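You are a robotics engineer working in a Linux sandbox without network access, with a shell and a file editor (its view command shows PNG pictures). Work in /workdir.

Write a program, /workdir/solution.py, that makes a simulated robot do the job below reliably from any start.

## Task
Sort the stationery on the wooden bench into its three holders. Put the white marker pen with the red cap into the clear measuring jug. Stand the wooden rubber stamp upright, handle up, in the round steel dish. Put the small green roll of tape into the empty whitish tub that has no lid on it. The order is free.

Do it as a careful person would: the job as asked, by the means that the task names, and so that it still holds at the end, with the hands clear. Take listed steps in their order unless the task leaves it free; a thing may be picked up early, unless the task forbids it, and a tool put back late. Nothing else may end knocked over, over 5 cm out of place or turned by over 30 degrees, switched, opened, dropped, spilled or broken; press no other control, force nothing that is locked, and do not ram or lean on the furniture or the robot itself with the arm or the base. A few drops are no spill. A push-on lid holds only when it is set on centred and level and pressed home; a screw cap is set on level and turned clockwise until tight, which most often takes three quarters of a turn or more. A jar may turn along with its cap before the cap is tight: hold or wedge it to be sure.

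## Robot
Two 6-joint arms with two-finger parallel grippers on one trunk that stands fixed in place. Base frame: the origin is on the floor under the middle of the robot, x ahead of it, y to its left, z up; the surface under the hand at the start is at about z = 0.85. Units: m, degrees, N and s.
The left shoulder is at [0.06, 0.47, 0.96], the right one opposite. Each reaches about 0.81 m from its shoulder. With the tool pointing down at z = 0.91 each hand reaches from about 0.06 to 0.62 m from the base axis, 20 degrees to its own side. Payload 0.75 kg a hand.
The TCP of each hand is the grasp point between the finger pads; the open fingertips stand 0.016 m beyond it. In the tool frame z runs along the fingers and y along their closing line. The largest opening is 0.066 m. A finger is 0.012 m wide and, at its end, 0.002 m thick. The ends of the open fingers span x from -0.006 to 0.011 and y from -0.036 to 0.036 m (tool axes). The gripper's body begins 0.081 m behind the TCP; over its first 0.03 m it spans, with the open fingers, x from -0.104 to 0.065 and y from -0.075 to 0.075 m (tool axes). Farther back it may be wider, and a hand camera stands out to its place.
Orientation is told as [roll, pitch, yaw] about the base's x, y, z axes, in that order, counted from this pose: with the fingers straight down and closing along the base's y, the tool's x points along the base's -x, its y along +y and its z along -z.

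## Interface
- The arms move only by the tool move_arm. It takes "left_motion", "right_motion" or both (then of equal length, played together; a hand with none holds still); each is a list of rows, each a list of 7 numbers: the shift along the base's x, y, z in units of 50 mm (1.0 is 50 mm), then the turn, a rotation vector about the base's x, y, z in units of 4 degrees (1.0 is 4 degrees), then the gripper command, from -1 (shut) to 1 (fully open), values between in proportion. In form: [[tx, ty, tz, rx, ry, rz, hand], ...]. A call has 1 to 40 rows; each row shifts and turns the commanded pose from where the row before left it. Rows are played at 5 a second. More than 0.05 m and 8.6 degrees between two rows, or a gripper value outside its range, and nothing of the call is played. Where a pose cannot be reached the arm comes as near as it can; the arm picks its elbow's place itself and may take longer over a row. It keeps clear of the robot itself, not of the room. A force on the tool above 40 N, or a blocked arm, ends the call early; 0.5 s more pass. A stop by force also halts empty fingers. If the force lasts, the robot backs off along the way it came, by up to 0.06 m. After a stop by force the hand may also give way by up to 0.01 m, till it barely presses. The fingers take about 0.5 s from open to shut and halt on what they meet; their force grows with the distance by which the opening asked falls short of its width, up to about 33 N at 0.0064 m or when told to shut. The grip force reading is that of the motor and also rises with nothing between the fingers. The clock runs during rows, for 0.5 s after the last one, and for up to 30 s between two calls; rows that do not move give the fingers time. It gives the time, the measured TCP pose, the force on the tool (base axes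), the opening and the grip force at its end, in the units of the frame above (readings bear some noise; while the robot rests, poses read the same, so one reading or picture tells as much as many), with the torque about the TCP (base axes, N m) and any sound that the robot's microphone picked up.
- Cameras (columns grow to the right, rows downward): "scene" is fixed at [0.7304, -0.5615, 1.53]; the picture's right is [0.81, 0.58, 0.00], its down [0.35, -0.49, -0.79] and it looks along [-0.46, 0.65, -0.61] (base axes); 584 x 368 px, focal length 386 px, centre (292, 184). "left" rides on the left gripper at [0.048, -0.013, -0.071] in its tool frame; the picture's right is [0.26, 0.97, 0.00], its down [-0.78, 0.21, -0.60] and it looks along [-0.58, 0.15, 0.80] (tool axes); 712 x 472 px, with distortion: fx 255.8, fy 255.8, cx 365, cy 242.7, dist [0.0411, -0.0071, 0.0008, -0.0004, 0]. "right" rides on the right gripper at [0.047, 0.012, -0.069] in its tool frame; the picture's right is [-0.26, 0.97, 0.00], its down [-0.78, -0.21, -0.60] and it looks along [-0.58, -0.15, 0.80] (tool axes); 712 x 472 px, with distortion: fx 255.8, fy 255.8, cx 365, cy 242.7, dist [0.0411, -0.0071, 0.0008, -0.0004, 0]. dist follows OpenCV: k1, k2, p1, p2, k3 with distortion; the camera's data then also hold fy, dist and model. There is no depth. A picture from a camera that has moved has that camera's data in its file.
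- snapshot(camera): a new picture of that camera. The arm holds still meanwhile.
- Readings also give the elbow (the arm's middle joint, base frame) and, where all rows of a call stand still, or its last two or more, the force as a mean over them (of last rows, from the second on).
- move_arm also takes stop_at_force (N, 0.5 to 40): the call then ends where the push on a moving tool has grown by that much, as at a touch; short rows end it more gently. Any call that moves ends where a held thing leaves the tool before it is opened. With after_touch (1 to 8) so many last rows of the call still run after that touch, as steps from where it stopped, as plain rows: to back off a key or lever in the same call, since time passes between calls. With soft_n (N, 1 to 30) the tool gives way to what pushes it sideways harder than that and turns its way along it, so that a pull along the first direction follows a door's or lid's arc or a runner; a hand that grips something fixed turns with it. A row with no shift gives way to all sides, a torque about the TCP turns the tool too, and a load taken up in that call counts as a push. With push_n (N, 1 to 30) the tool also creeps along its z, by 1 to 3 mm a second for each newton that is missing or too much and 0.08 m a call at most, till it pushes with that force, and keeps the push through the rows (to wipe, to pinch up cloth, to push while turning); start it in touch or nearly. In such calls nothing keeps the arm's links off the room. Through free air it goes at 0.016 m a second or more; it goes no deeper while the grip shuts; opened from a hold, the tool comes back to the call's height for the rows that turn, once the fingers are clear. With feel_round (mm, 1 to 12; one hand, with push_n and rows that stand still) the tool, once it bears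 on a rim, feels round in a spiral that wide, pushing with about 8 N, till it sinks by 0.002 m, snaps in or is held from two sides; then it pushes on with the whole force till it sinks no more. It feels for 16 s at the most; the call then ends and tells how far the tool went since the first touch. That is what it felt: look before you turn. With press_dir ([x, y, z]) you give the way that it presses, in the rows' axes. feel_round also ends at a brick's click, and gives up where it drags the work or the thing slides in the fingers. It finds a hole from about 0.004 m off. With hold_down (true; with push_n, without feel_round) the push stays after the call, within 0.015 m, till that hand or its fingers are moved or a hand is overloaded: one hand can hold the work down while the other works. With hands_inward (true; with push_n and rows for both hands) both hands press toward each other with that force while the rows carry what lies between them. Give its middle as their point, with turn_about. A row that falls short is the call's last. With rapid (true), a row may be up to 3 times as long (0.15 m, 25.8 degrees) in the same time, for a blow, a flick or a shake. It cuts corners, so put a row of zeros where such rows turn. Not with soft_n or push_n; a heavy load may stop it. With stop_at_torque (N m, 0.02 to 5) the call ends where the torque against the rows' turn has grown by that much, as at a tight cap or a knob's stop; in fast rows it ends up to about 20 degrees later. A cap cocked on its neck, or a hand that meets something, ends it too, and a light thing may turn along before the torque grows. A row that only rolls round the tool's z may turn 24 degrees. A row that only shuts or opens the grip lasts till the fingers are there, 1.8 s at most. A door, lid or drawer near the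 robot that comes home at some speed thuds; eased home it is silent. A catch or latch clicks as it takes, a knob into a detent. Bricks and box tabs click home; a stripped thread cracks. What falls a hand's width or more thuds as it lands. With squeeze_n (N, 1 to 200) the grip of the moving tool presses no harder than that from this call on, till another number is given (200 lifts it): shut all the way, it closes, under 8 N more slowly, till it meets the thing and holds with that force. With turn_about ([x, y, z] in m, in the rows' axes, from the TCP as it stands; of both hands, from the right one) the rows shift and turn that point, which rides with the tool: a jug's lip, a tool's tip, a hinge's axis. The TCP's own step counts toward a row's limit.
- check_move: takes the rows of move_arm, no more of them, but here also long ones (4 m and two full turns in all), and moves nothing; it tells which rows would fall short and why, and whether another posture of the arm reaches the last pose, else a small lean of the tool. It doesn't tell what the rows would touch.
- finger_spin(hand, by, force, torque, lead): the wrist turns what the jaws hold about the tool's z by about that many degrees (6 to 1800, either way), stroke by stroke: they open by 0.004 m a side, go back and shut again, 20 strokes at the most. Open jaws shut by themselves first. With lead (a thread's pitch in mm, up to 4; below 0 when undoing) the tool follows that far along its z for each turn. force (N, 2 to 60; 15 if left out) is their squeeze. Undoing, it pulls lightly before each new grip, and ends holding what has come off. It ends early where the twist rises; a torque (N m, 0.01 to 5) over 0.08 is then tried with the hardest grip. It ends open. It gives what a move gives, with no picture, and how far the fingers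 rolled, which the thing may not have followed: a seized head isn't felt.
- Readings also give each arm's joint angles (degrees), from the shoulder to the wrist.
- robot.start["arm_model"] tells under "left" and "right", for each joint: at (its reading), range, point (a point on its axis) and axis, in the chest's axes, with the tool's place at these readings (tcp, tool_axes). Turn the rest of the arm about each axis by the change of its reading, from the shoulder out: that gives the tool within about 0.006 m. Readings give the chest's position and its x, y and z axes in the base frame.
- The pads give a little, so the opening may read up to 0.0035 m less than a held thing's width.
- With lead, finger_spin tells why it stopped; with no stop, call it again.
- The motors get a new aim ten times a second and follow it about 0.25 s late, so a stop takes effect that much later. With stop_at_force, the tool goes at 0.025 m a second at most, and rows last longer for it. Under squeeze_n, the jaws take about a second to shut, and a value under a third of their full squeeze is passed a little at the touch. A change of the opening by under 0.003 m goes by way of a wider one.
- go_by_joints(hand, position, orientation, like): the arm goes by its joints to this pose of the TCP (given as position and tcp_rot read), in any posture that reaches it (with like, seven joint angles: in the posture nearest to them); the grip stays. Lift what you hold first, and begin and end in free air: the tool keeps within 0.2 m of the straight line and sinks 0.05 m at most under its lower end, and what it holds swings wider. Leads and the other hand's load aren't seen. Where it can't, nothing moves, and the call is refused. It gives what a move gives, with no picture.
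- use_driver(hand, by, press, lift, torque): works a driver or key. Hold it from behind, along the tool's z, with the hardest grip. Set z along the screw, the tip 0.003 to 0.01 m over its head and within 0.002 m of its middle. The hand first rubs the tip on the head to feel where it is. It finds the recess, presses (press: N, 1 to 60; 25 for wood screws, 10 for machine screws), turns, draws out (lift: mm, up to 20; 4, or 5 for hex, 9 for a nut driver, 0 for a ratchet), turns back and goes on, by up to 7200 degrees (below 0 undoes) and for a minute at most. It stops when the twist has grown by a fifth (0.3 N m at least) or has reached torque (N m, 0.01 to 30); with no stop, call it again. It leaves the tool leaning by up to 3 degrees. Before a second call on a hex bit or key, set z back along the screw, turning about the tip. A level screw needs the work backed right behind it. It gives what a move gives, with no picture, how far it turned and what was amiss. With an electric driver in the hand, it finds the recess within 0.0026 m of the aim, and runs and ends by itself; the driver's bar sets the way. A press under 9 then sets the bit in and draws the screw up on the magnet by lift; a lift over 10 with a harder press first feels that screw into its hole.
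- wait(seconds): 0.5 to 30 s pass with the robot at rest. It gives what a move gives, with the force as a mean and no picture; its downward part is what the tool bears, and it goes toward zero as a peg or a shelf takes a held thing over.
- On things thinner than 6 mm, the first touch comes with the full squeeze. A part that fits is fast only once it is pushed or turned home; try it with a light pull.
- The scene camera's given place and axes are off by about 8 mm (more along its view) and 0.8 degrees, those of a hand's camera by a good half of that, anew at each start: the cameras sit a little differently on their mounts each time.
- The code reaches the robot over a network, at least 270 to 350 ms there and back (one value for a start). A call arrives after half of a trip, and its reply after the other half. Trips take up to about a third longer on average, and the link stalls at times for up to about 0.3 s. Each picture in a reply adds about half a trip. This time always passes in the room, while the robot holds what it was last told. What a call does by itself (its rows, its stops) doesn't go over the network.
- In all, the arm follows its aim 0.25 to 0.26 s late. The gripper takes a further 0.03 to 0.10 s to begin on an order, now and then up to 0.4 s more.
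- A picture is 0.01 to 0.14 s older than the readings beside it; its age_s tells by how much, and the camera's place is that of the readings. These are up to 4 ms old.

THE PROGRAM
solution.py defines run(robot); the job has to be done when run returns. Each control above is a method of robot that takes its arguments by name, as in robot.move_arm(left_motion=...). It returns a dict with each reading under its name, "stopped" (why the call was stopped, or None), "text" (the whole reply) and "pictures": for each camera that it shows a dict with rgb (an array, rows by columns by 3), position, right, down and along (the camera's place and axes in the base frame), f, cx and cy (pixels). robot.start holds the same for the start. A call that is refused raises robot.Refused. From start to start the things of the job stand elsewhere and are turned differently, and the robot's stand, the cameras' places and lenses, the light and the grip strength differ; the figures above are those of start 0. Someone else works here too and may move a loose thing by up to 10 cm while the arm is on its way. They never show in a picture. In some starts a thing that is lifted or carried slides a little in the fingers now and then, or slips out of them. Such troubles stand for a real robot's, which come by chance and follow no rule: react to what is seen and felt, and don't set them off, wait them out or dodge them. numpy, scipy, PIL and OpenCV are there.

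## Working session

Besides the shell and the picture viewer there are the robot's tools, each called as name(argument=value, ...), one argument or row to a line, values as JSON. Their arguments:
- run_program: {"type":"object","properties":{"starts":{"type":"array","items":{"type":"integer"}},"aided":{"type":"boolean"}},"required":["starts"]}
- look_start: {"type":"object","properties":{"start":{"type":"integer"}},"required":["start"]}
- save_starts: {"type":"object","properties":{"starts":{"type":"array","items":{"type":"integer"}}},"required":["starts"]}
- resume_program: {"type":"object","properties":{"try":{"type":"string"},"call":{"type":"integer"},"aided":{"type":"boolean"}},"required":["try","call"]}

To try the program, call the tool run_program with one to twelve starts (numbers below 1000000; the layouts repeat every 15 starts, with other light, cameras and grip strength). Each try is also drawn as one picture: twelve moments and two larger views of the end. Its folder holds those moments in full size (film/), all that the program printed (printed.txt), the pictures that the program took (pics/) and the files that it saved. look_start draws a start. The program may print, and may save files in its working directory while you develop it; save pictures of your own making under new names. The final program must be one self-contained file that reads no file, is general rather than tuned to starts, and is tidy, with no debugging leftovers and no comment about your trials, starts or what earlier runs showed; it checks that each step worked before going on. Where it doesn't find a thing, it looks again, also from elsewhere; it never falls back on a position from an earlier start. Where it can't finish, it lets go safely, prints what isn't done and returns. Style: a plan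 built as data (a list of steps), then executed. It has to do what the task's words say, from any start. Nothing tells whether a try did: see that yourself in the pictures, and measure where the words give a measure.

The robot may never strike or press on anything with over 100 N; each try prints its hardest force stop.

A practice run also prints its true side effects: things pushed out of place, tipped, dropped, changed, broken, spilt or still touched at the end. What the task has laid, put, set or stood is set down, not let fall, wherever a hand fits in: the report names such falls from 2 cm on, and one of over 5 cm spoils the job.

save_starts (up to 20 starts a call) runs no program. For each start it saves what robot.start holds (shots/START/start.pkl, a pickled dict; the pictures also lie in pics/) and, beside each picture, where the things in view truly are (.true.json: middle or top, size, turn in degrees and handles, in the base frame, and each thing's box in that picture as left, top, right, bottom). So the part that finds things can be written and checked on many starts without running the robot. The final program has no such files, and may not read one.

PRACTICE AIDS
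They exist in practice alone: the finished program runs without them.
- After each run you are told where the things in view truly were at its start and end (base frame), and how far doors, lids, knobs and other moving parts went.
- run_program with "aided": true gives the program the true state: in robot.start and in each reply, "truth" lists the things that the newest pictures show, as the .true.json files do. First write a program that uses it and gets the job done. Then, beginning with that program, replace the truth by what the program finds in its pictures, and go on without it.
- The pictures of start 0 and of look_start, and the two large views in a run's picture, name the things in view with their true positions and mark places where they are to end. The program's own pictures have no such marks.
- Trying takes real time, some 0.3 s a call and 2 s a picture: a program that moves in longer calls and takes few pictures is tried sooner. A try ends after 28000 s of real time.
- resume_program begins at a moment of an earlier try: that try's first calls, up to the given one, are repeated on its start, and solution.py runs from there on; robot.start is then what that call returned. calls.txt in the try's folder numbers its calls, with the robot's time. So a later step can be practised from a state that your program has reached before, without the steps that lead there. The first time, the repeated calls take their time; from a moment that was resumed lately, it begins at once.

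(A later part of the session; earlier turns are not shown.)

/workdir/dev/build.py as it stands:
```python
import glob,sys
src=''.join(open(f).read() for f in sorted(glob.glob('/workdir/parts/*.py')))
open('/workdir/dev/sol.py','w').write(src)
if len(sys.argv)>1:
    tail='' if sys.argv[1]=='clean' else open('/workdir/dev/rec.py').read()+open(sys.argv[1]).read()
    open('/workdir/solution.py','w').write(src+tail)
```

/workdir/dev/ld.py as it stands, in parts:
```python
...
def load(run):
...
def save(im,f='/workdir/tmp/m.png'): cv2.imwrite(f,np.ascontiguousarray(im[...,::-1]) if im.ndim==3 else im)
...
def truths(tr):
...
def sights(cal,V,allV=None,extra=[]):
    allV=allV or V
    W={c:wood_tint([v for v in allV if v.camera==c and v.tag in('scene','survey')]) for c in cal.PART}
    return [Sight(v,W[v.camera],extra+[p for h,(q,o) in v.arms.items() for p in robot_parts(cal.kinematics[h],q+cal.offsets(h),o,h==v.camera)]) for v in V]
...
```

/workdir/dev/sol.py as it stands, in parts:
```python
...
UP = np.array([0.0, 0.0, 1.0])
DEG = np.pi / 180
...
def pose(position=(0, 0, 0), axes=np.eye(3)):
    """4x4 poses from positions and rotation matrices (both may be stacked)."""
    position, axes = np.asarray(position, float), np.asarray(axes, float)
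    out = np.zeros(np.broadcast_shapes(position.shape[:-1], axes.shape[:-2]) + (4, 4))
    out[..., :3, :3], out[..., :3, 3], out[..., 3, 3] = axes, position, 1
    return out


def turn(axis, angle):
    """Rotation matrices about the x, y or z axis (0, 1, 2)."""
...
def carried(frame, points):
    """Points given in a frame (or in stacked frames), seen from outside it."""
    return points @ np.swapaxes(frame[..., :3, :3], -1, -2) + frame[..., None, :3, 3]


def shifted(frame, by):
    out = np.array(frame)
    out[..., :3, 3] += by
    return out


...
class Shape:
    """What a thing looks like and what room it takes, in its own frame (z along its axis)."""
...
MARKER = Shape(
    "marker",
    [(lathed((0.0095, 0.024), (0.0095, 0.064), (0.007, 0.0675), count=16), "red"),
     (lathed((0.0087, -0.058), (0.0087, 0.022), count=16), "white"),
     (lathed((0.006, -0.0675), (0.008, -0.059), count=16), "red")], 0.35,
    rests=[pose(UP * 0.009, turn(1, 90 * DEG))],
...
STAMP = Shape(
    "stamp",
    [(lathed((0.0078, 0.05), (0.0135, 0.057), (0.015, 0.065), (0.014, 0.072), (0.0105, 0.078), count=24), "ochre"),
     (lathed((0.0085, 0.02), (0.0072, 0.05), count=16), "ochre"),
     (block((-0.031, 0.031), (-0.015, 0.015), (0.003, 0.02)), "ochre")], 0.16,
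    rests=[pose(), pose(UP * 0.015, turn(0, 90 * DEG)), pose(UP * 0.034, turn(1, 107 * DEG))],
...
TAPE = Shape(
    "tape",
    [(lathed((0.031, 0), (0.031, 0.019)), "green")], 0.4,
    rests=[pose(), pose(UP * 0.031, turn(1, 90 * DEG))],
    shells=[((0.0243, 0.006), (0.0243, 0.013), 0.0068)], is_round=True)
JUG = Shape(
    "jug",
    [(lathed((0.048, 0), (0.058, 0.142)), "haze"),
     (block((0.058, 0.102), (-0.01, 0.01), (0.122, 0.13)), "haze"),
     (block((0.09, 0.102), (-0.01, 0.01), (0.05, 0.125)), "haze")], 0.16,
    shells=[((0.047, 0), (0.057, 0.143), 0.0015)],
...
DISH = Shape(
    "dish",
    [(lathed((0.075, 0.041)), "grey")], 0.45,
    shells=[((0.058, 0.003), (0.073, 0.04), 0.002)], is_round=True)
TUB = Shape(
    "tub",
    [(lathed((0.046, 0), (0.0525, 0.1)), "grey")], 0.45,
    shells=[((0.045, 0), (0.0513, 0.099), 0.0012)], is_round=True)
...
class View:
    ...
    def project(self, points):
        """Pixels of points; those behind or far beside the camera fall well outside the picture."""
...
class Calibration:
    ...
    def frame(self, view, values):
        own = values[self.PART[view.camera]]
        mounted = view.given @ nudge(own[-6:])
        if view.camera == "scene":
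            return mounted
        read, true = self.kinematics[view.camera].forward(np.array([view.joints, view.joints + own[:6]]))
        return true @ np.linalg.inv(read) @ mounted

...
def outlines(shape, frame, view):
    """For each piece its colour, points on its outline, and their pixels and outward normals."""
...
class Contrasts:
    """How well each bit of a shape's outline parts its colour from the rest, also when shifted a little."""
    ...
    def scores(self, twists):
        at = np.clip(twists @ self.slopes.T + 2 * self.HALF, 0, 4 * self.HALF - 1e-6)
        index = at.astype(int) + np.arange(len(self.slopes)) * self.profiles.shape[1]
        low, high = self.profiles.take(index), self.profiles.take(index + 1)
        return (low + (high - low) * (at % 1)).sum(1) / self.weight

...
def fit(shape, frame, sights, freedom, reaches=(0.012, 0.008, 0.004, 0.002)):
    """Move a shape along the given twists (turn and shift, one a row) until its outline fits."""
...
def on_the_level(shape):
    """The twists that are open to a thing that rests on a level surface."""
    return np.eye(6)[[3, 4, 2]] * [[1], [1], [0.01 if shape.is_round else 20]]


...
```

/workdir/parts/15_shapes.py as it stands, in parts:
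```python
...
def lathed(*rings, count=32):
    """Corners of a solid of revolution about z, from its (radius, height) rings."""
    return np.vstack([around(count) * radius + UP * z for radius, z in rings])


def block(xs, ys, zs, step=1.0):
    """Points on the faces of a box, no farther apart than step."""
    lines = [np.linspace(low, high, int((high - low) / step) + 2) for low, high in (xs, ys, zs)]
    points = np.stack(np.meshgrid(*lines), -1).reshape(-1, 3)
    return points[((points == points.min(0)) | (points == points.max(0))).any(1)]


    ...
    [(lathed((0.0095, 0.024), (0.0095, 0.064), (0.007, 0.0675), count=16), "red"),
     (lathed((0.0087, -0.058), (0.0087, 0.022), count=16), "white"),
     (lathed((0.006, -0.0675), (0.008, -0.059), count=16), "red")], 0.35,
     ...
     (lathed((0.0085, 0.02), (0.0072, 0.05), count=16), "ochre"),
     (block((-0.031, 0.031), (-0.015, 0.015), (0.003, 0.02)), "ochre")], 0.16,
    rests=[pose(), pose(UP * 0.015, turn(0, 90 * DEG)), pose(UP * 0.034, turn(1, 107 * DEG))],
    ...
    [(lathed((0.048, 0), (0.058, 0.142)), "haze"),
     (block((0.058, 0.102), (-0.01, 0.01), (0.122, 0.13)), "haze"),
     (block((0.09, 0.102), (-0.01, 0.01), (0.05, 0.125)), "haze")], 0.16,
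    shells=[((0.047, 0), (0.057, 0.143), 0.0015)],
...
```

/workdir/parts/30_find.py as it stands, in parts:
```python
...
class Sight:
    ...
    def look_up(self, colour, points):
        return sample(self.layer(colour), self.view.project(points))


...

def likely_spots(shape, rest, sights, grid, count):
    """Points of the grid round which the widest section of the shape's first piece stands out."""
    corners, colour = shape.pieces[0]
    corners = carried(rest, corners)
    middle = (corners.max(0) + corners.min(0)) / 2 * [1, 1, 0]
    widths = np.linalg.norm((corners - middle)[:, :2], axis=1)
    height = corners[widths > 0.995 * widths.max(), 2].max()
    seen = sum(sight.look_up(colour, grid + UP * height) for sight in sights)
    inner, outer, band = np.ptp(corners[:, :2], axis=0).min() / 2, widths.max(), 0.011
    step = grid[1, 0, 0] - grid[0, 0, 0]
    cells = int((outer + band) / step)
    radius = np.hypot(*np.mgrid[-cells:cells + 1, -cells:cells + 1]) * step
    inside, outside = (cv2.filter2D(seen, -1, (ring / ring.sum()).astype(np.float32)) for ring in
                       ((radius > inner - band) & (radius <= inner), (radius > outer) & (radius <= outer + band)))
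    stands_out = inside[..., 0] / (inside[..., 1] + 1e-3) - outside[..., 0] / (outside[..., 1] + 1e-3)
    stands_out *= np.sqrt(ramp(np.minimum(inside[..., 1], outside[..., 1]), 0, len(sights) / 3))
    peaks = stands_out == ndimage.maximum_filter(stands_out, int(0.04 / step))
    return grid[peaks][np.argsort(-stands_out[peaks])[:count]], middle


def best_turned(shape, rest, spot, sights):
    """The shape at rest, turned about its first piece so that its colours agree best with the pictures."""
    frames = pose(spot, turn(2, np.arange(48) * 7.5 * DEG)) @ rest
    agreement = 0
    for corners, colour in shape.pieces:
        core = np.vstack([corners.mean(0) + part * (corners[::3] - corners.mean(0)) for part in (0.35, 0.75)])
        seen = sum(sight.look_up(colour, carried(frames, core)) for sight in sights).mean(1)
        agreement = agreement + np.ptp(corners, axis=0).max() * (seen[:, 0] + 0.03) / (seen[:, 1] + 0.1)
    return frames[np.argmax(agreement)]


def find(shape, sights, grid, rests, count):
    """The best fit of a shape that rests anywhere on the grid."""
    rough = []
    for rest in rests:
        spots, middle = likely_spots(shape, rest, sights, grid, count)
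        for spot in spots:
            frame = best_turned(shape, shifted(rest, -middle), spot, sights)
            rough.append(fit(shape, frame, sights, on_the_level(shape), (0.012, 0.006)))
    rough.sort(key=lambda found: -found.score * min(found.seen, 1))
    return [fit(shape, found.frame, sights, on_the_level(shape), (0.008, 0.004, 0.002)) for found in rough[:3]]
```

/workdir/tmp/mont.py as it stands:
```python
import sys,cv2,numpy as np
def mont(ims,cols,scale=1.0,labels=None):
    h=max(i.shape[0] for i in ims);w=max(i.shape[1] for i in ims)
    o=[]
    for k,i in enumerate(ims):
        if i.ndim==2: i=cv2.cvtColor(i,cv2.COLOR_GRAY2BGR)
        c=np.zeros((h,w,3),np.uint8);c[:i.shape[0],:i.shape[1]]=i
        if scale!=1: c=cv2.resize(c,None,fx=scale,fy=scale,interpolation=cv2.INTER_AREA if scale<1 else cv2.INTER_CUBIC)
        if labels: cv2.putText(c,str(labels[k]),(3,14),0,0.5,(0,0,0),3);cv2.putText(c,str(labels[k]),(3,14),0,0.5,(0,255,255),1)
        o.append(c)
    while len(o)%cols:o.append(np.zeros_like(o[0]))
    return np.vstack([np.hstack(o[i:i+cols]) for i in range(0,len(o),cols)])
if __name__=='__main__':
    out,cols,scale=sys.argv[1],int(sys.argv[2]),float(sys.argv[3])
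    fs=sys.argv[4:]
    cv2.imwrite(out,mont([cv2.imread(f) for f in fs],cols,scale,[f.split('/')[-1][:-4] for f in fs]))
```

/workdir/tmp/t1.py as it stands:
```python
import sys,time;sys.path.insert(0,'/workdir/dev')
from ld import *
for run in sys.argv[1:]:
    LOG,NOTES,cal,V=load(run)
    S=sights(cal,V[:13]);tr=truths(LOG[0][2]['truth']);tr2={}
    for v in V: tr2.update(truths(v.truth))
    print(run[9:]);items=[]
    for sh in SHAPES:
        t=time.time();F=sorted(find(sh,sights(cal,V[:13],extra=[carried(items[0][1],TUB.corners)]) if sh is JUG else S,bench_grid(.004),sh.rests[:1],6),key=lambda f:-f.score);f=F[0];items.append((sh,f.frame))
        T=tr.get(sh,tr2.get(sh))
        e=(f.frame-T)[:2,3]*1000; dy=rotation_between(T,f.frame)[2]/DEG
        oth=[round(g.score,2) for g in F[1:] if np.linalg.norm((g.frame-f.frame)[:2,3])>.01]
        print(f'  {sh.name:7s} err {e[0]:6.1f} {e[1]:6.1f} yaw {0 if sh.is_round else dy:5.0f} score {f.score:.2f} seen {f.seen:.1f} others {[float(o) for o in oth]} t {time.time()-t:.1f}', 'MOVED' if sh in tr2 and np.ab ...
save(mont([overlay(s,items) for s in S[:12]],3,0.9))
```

View /workdir/tmp/m.png

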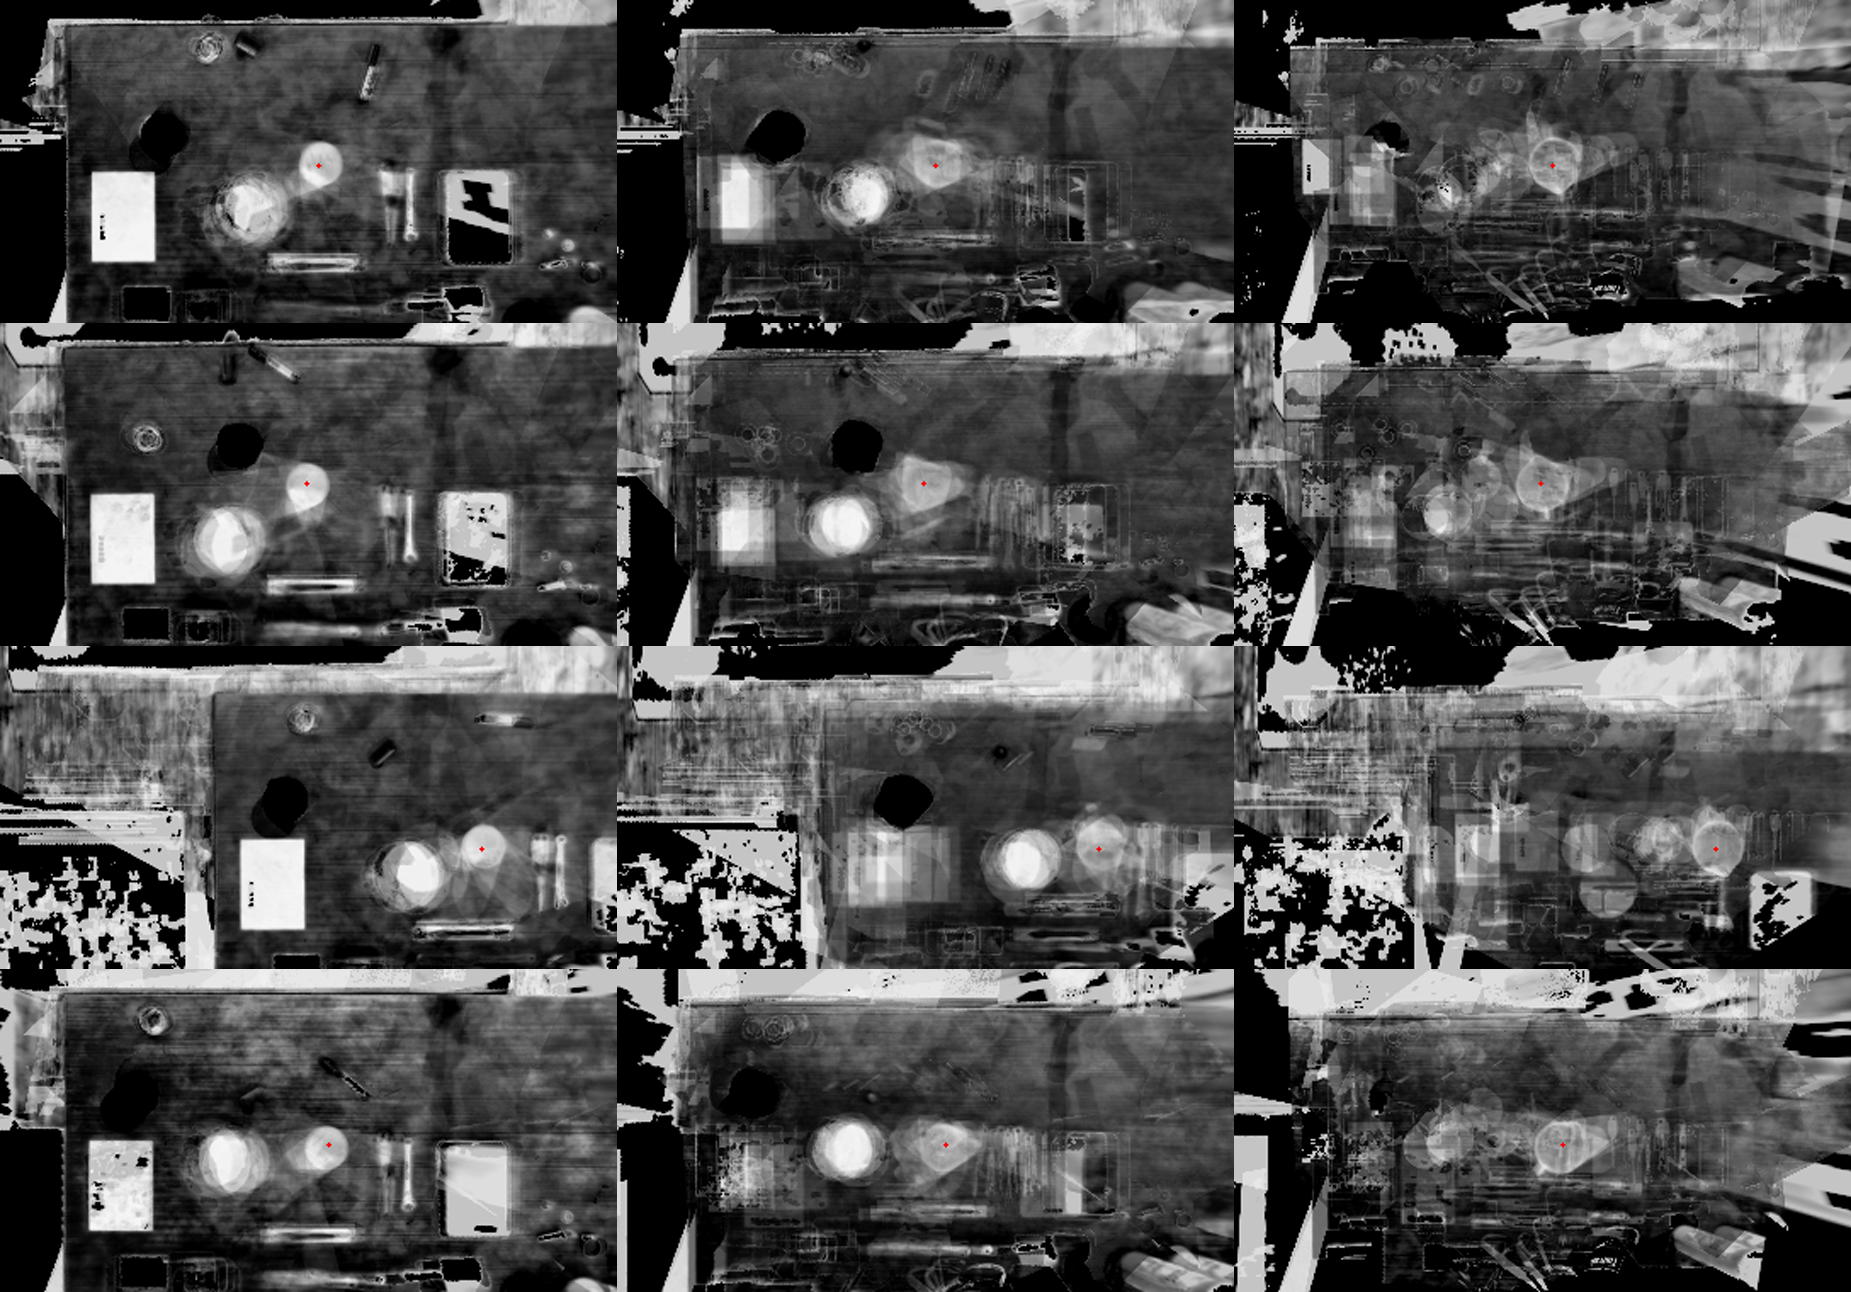

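```bash
cd /workdir && python3 - <<'EOF'
p='parts/30_find.py';s=open(p).read()
a=s.index('def likely_spots');b=s.index('def find(')
s=s[:a]+'''def likely_spots(shape, rest, sights, grid, count):
    """Points of the grid round which the shape's first piece stands out: where it is widest, and its foot if tall."""
    corners, colour = shape.pieces[0]
    corners = carried(rest, corners)
    middle = (corners.max(0) + corners.min(0)) / 2 * [1, 1, 0]
    widths = np.linalg.norm((corners - middle)[:, :2], axis=1)
    sections = [(corners[widths > 0.995 * widths.max(), 2].max(), np.ptp(corners[:, :2], axis=0).min() / 2, widths.max())]
    if np.ptp(corners[:, 2]) > 0.08:
        sections.append((0, widths.min(), widths.min()))
    step, band = grid[1, 0, 0] - grid[0, 0, 0], 0.011
    stands_out = np.inf
    for height, inner, outer in sections:
        seen = sum(sight.look_up(colour, grid + UP * height) for sight in sights)
        cells = int((outer + band) / step)
        radius = np.hypot(*np.mgrid[-cells:cells + 1, -cells:cells + 1]) * step
        inside, outside = (cv2.filter2D(seen, -1, (ring / ring.sum()).astype(np.float32)) for ring in
                           ((radius > inner - band) & (radius <= inner), (radius > outer) & (radius <= outer + band)))
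        contrast = inside[..., 0] / (inside[..., 1] + 1e-3) - outside[..., 0] / (outside[..., 1] + 1e-3)
        stands_out = np.minimum(stands_out, contrast * np.minimum(inside[..., 1], outside[..., 1]).clip(0) ** 0.7)
    peaks = stands_out == ndimage.maximum_filter(stands_out, int(0.04 / step))
    return grid[peaks][np.argsort(-stands_out[peaks])[:count]], middle


def best_turned(shape, rest, spot, sights):
    """The shape at rest, turned about its first piece so that the others stand out best."""
    frames = pose(spot, turn(2, np.arange(60) * 6 * DEG)) @ rest
    agreement = np.zeros(len(frames))
    for corners, colour in shape.pieces[1:]:
        middle = corners.mean(0)
        for sight in sights:
            inside, outside = (sight.look_up(colour, carried(frames, middle + part * (corners - middle))).mean(1)
                               for part in (0.6, 1.8))
            agreement += np.ptp(corners, axis=0).max() * (inside[:, 0] * outside[:, 1] - outside[:, 0] * inside[:, 1])
    return frames[np.argmax(agreement)]


'''+s[b:]
open(p,'w').write(s)
p='parts/15_shapes.py';s=open(p).read()
s=s.replace('''(block((0.058, 0.102), (-0.01, 0.01), (0.122, 0.13)), "haze")''','''(block((0.058, 0.102), (-0.01, 0.01), (0.122, 0.13), 0.012), "haze")''')
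s=s.replace('''(block((0.09, 0.102), (-0.01, 0.01), (0.05, 0.125)), "haze")''','''(block((0.09, 0.102), (-0.01, 0.01), (0.05, 0.125), 0.022), "haze")''')
s=s.replace('''(block((-0.031, 0.031), (-0.015, 0.015), (0.003, 0.02)), "ochre")''','''(block((-0.031, 0.031), (-0.015, 0.015), (0.003, 0.02), 0.018), "ochre")''')
s=s.replace('''lathed((0.0087, -0.058), (0.0087, 0.022), count=16)''','''lathed((0.0087, -0.058), (0.0087, -0.03), (0.0087, -0.005), (0.0087, 0.022), count=16)''')
open(p,'w').write(s)
EOF
python3 dev/build.py; export OMP_NUM_THREADS=1 OPENBLAS_NUM_THREADS=1; python3 tmp/t1.py runs/006_start{0,1,2,5,6,7} runs/004_start3 > tmp/a.txt & python3 tmp/t1.py runs/006_start{8,9,10,11,12,13} runs/005_start4 > tmp/b.txt; wait; cat tmp/a.txt tmp/b.txt | grep -E "jug|stamp|marker" | sort -s -k1,1
```

```text
  jug     err   -5.6    1.2 yaw    34 score 0.16 seen 7.2 others [0.09] t 1.0 
  jug     err   -3.8    1.2 yaw     1 score 0.21 seen 6.6 others [0.07] t 0.9 
  jug     err    5.0   -2.4 yaw    91 score 0.19 seen 6.2 others [] t 1.0 
  jug     err   -0.9   -1.6 yaw     3 score 0.17 seen 7.4 others [0.13, 0.09] t 1.0 
  jug     err   -9.4    0.1 yaw    -1 score 0.16 seen 6.2 others [0.07, 0.06] t 1.0 
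  jug     err   -8.4   -3.7 yaw   -91 score 0.18 seen 7.0 others [0.09, 0.08] t 1.0 
  jug     err    3.2   -3.2 yaw  -133 score 0.18 seen 7.0 others [] t 0.9 
  jug     err    3.9    5.9 yaw   132 score 0.11 seen 6.2 others [0.08, 0.07] t 1.1 
  jug     err    3.0    4.7 yaw     0 score 0.19 seen 6.4 others [0.09, 0.06] t 1.0 
  jug     err    3.1   -3.5 yaw     0 score 0.20 seen 7.6 others [0.06] t 1.0 
  jug     err    5.3   -6.8 yaw     1 score 0.19 seen 7.7 others [] t 1.1 
  jug     err   10.0    3.9 yaw    -2 score 0.17 seen 7.5 others [0.08, 0.05] t 1.0 
  jug     err    4.8   -3.9 yaw     5 score 0.15 seen 8.7 others [0.08] t 0.9 
  jug     err    7.2   -1.6 yaw    -1 score 0.19 seen 7.5 others [0.08] t 0.9 
  marker  err   -3.0    0.5 yaw    -0 score 0.69 seen 7.0 others [0.47, 0.15] t 0.8 
  marker  err    0.1    0.6 yaw    -1 score 0.55 seen 7.5 others [0.35, 0.16] t 0.8 
  marker  err   -0.6   -1.3 yaw    -1 score 0.61 seen 6.8 others [0.42, 0.12] t 0.8 
  marker  err   -4.5    0.5 yaw    -0 score 0.51 seen 7.1 others [0.35, 0.11] t 0.8 
  marker  err   -3.7    1.6 yaw    -0 score 0.45 seen 4.9 others [0.29, 0.11] t 0.8 
  marker  err   -5.0   -0.1 yaw    -1 score 0.61 seen 6.6 others [0.41, 0.17] t 0.8 
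  marker  err   -5.5   -1.5 yaw     0 score 0.66 seen 7.6 others [0.45, 0.14] t 0.8 
  marker  err   -0.4    6.0 yaw     1 score 0.53 seen 7.4 others [0.36, 0.06] t 0.9 
  marker  err    2.0   -3.9 yaw    -0 score 0.58 seen 8.4 others [0.38, 0.16] t 0.8 
  marker  err    0.1   -1.4 yaw    -0 score 0.57 seen 7.0 others [0.37, 0.11] t 0.8 
  marker  err    2.8   -0.2 yaw    -1 score 0.53 seen 7.4 others [0.36, 0.11] t 0.7 
  marker  err    1.2    5.2 yaw    -1 score 0.59 seen 8.6 others [0.43, 0.07] t 0.8 
  marker  err    1.3   -1.9 yaw    -0 score 0.53 seen 7.0 others [0.38, 0.06] t 0.8 
  marker  err    2.9   -5.7 yaw    -2 score 0.53 seen 7.4 others [0.36, 0.12] t 0.8 
  stamp   err   -2.4    2.2 yaw    20 score 0.23 seen 6.5 others [0.14, 0.11] t 0.8 
  stamp   err   -0.7   -0.1 yaw     0 score 0.33 seen 7.6 others [0.03, 0.03] t 0.7 
  stamp   err   -3.1   -1.4 yaw  -177 score 0.27 seen 7.6 others [0.13, 0.05] t 0.8 
  stamp   err   -5.1   -0.9 yaw     1 score 0.25 seen 6.6 others [0.09, 0.05] t 0.7 
  stamp   err   -2.2    4.2 yaw   179 score 0.37 seen 7.5 others [0.03, 0.03] t 0.7 
  stamp   err   -4.6   -0.3 yaw    -3 score 0.27 seen 6.7 others [0.13, 0.07] t 0.8 
  stamp   err   -6.0    0.0 yaw  -179 score 0.33 seen 7.1 others [0.16, 0.09] t 0.8 
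  stamp   err    0.9    4.4 yaw  -179 score 0.36 seen 6.0 others [0.1, 0.09] t 0.8 
  stamp   err    1.8   -1.3 yaw    -1 score 0.36 seen 7.6 others [0.07, 0.04] t 0.7 
  stamp   err   -1.3   -1.5 yaw     0 score 0.24 seen 8.1 others [0.05, 0.05] t 0.8 
  stamp   err    0.1   -3.0 yaw   179 score 0.31 seen 7.3 others [0.04, 0.04] t 0.7 
  stamp   err    3.2    3.0 yaw  -178 score 0.33 seen 7.8 others [0.07, 0.03] t 0.7 
  stamp   err    3.6    0.4 yaw  -180 score 0.25 seen 7.7 others [0.05, 0.03] t 0.7 
  stamp   err    3.6   -4.9 yaw     0 score 0.29 seen 7.4 others [0.05, 0.04] t 0.8 
```

```bash
cd /workdir && export OMP_NUM_THREADS=1 OPENBLAS_NUM_THREADS=1; cat > tmp/t5.py <<'EOF'
import sys,time;sys.path.insert(0,'/workdir/dev')
from ld import *
ims=[]
for run in ['006_start0','006_start2','006_start7','006_start8']:
    LOG,NOTES,cal,V=load('runs/'+run);tr=truths(LOG[0][2]['truth'])
    S=sights(cal,V,extra=[carried(tr[TUB],TUB.corners)])
    d=fit(DISH,tr[DISH],S[:13],on_the_level(DISH)).frame[:3,3]-tr[DISH][:3,3]
    T=shifted(tr[JUG],d)
    f=fit(JUG,T,S[:13],on_the_level(JUG));print(run,f.score,(np.linalg.inv(T)@f.frame)[:3,3]*1000)
    sc=[Contrasts(JUG,T,[s],.004).seen/np.linalg.norm(s.view.eye-T[:3,3])**.5 for s in S]
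    for i in np.argsort(sc)[::-1][:4]:
        s=S[i];c=s.view.project(T[:3,3]+UP*.08);r=int(.15*s.view.focal/np.linalg.norm(s.view.eye-T[:3,3]-UP*.08))+10
        o=(c-r).astype(int);k=470/(2*r)
        M=np.float32([[k,0,(-o[0]+.5)*k-.5],[0,k,(-o[1]+.5)*k-.5]])
        im=cv2.warpAffine(s.view.rgb,M,(470,470),flags=cv2.INTER_CUBIC)
        for col,p,n in outlines(JUG,T,s.view):
            for u in s.view.project(p): cv2.circle(im,tuple(np.round(((u-o+.5)*k-.5)*8).astype(int)),8,(0,255,255),-1,cv2.LINE_AA,3)
        ims.append(im)
save(mont(ims,4,1))
EOF
python3 tmp/t5.py
```

```text
006_start0 0.1725338293690847 [3.123 0.946 0.   ]
006_start2 0.17996146344365205 [7.159 2.568 0.   ]
006_start7 0.1800493499656669 [4.121 2.978 0.   ]
006_start8 0.1401234938469253 [-0.538 -4.636  0.   ]
```

View /workdir/tmp/m.png

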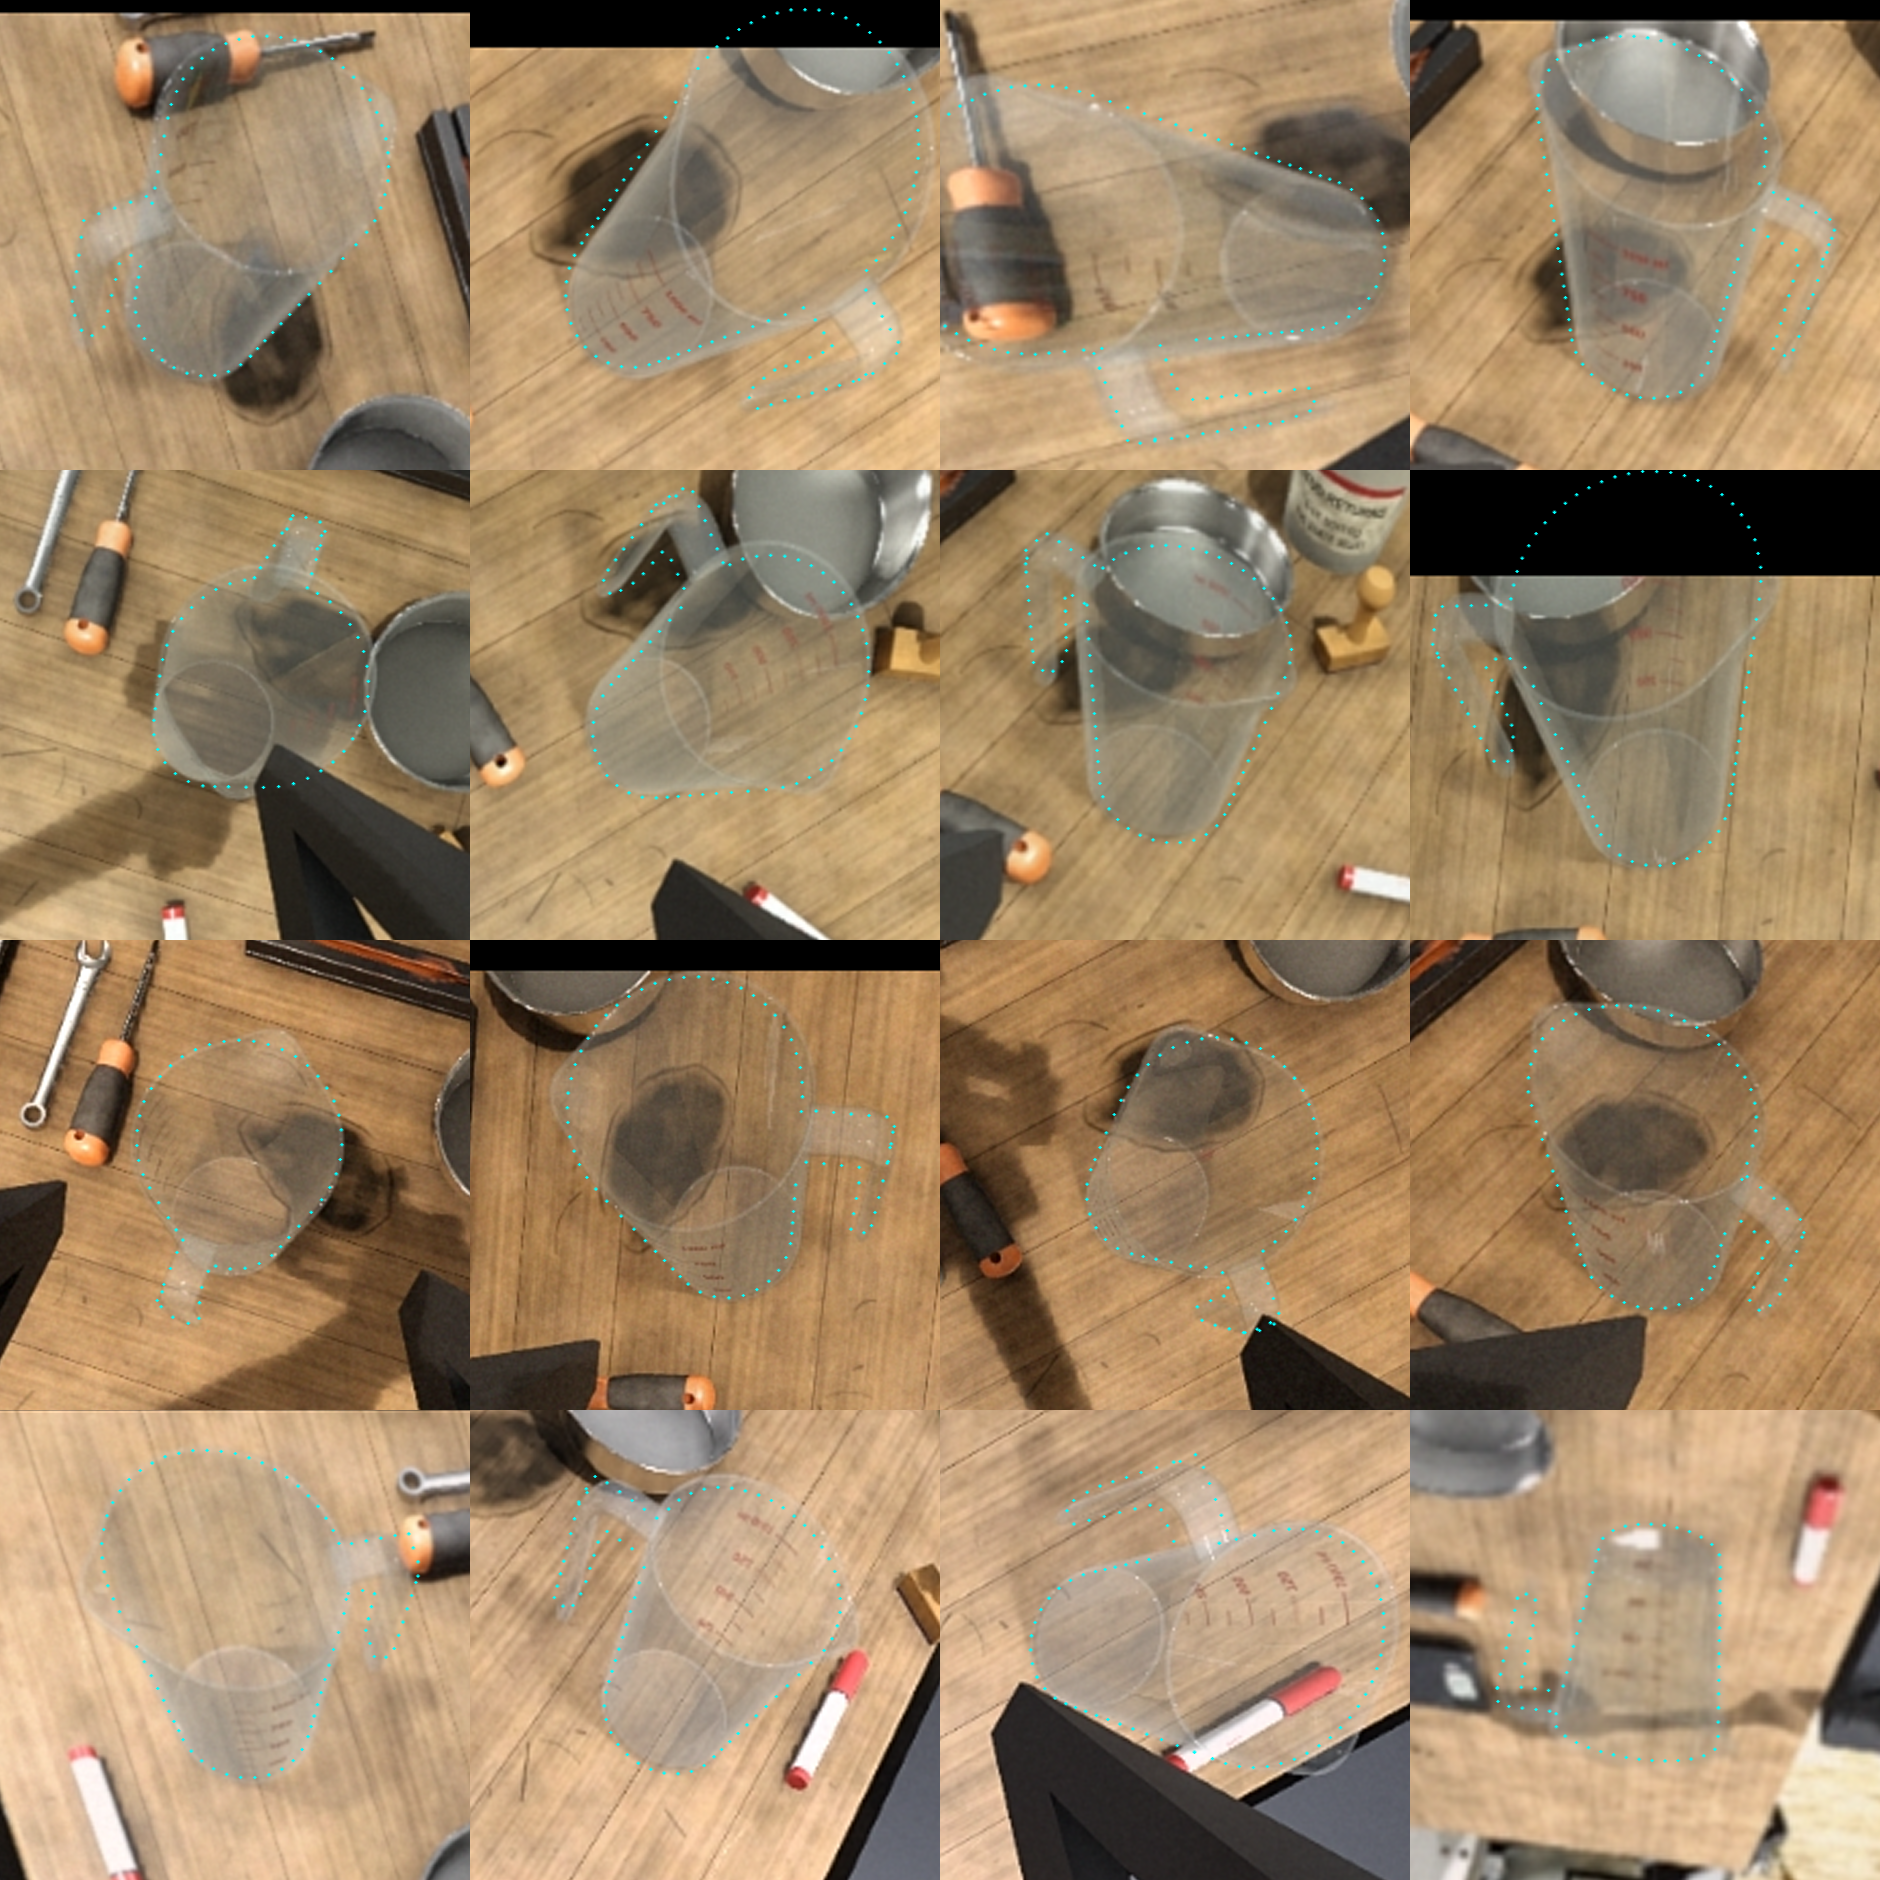

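```bash
cd /workdir && export OMP_NUM_THREADS=1 OPENBLAS_NUM_THREADS=1; cat > tmp/t6.py <<'EOF'
import sys,time;sys.path.insert(0,'/workdir/dev')
from ld import *
D=[]
for run in ['006_start%d'%i for i in(0,1,2,6,7,9,10,12)]:
    LOG,NOTES,cal,V=load('runs/'+run);tr=truths(LOG[0][2]['truth'])
    S=sights(cal,V[:13]);D.append((S,tr))
    del LOG,NOTES
def opt(base,make,p,step=.001):
    p=np.array(p,float)
    Ts=[tr[base] for S,tr in D]
    def score(p):
        sh=Shape('x',make(*p),0,is_round=base.is_round);sh.__dict__['spacing']=base.spacing
        return np.mean([Contrasts(sh,T,S,.002).scores(np.zeros((1,6)))[0] for (S,tr),T in zip(D,Ts)])
    for it in range(3):
        sh=Shape('x',make(*p),0,is_round=base.is_round)
        Ts=[fit(sh,T,S,on_the_level(sh),(.008,.004,.002)).frame for (S,tr),T in zip(D,Ts)]
        s=score(p)
        for i in range(len(p)):
            for sg in(1,-1):
                while True:
                    q=p.copy();q[i]+=sg*step/(1+it/2);t=score(q)
                    if t>s+2e-4:p,s=q,t
                    else:break
        print(base.name,np.round(p,4).tolist(),round(s,3),flush=True)
if sys.argv[1]=='a':
    opt(JUG,lambda r0,r1,h,a,b,c,d,e,f,w:[(lathed((r0,0),(r1,h)),'haze'),(block((.058,a),(-w,w),(b,c)),'haze'),(block((d,e),(-w,w),(f,b)),'haze')],[.05,.06,.143,.1,.122,.13,.094,.102,.05,.01],.002)
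    opt(TUB,lambda r0,r1,h:[(lathed((r0,0),(r1,h)),'grey')],[.046,.0525,.1])
    opt(DISH,lambda r1,h:[(lathed((r1,h)),'grey')],[.075,.041])
    opt(TAPE,lambda r1,h,z:[(lathed((r1,z),(r1,h)),'green')],[.031,.019,0])
else:
    opt(MARKER,lambda rc,a,b,rb,c,d,rp,e:[(lathed((rc,a),(rc,b-.003),(rc-.0025,b),count=16),'red'),(lathed((rb,c),(rb,d),count=16),'white'),(lathed((rp-.001,e),(rp,c-.001),count=16),'red')],[.0095,.024,.0675,.0087,-.058,.022,.008,-.0675],.0007)
    opt(STAMP,lambda rk,zk,z0,r2,zt,rn,rn2,a,b,zb,zc:[(lathed((rn2,z0),(rk*.9,zk-.008),(rk,zk),(rk*.9,zk+.007),(r2,zt),count=24),'ochre'),(lathed((rn,zc),(rn2,z0),count=16),'ochre'),(block((-a,a),(-b,b),(zb,zc)),'ochre')],[.015,.065,.05,.0105,.078,.0085,.0072,.031,.015,.003,.02],.0008)
EOF
python3 tmp/t6.py a > tmp/a.txt & python3 tmp/t6.py b > tmp/b.txt; wait; cat tmp/a.txt tmp/b.txt
```

```text
jug [0.05, 0.062, 0.143, 0.096, 0.122, 0.13, 0.09, 0.1, 0.05, 0.01] 0.215
jug [0.05, 0.0607, 0.1443, 0.096, 0.122, 0.1313, 0.09, 0.1, 0.0513, 0.01] 0.231
jug [0.05, 0.0607, 0.1443, 0.095, 0.122, 0.1323, 0.09, 0.1, 0.0513, 0.01] 0.233
tub [0.046, 0.0535, 0.1] 0.455
tub [0.0453, 0.0535, 0.1] 0.463
tub [0.0453, 0.0535, 0.1] 0.463
dish [0.076, 0.041] 0.586
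dish [0.076, 0.041] 0.589
dish [0.076, 0.0415] 0.59
tape [0.031, 0.019, 0.001] 0.532
tape [0.031, 0.019, 0.0003] 0.533
tape [0.031, 0.0185, 0.0003] 0.534
marker [0.0095, 0.024, 0.0682, 0.0094, -0.058, 0.0199, 0.0073, -0.0654] 0.537
marker [0.0095, 0.024, 0.0682, 0.0094, -0.058, 0.0199, 0.0078, -0.0654] 0.539
marker [0.0095, 0.024, 0.0682, 0.0094, -0.058, 0.0199, 0.0078, -0.0654] 0.539
stamp [0.015, 0.0666, 0.0484, 0.0081, 0.078, 0.0085, 0.0072, 0.031, 0.0142, 0.003, 0.02] 0.265
stamp [0.015, 0.0666, 0.0484, 0.0081, 0.078, 0.0085, 0.0072, 0.031, 0.0137, 0.0025, 0.02] 0.271
stamp [0.015, 0.0662, 0.0484, 0.0081, 0.078, 0.0081, 0.0072, 0.031, 0.0137, 0.0025, 0.02] 0.271
```

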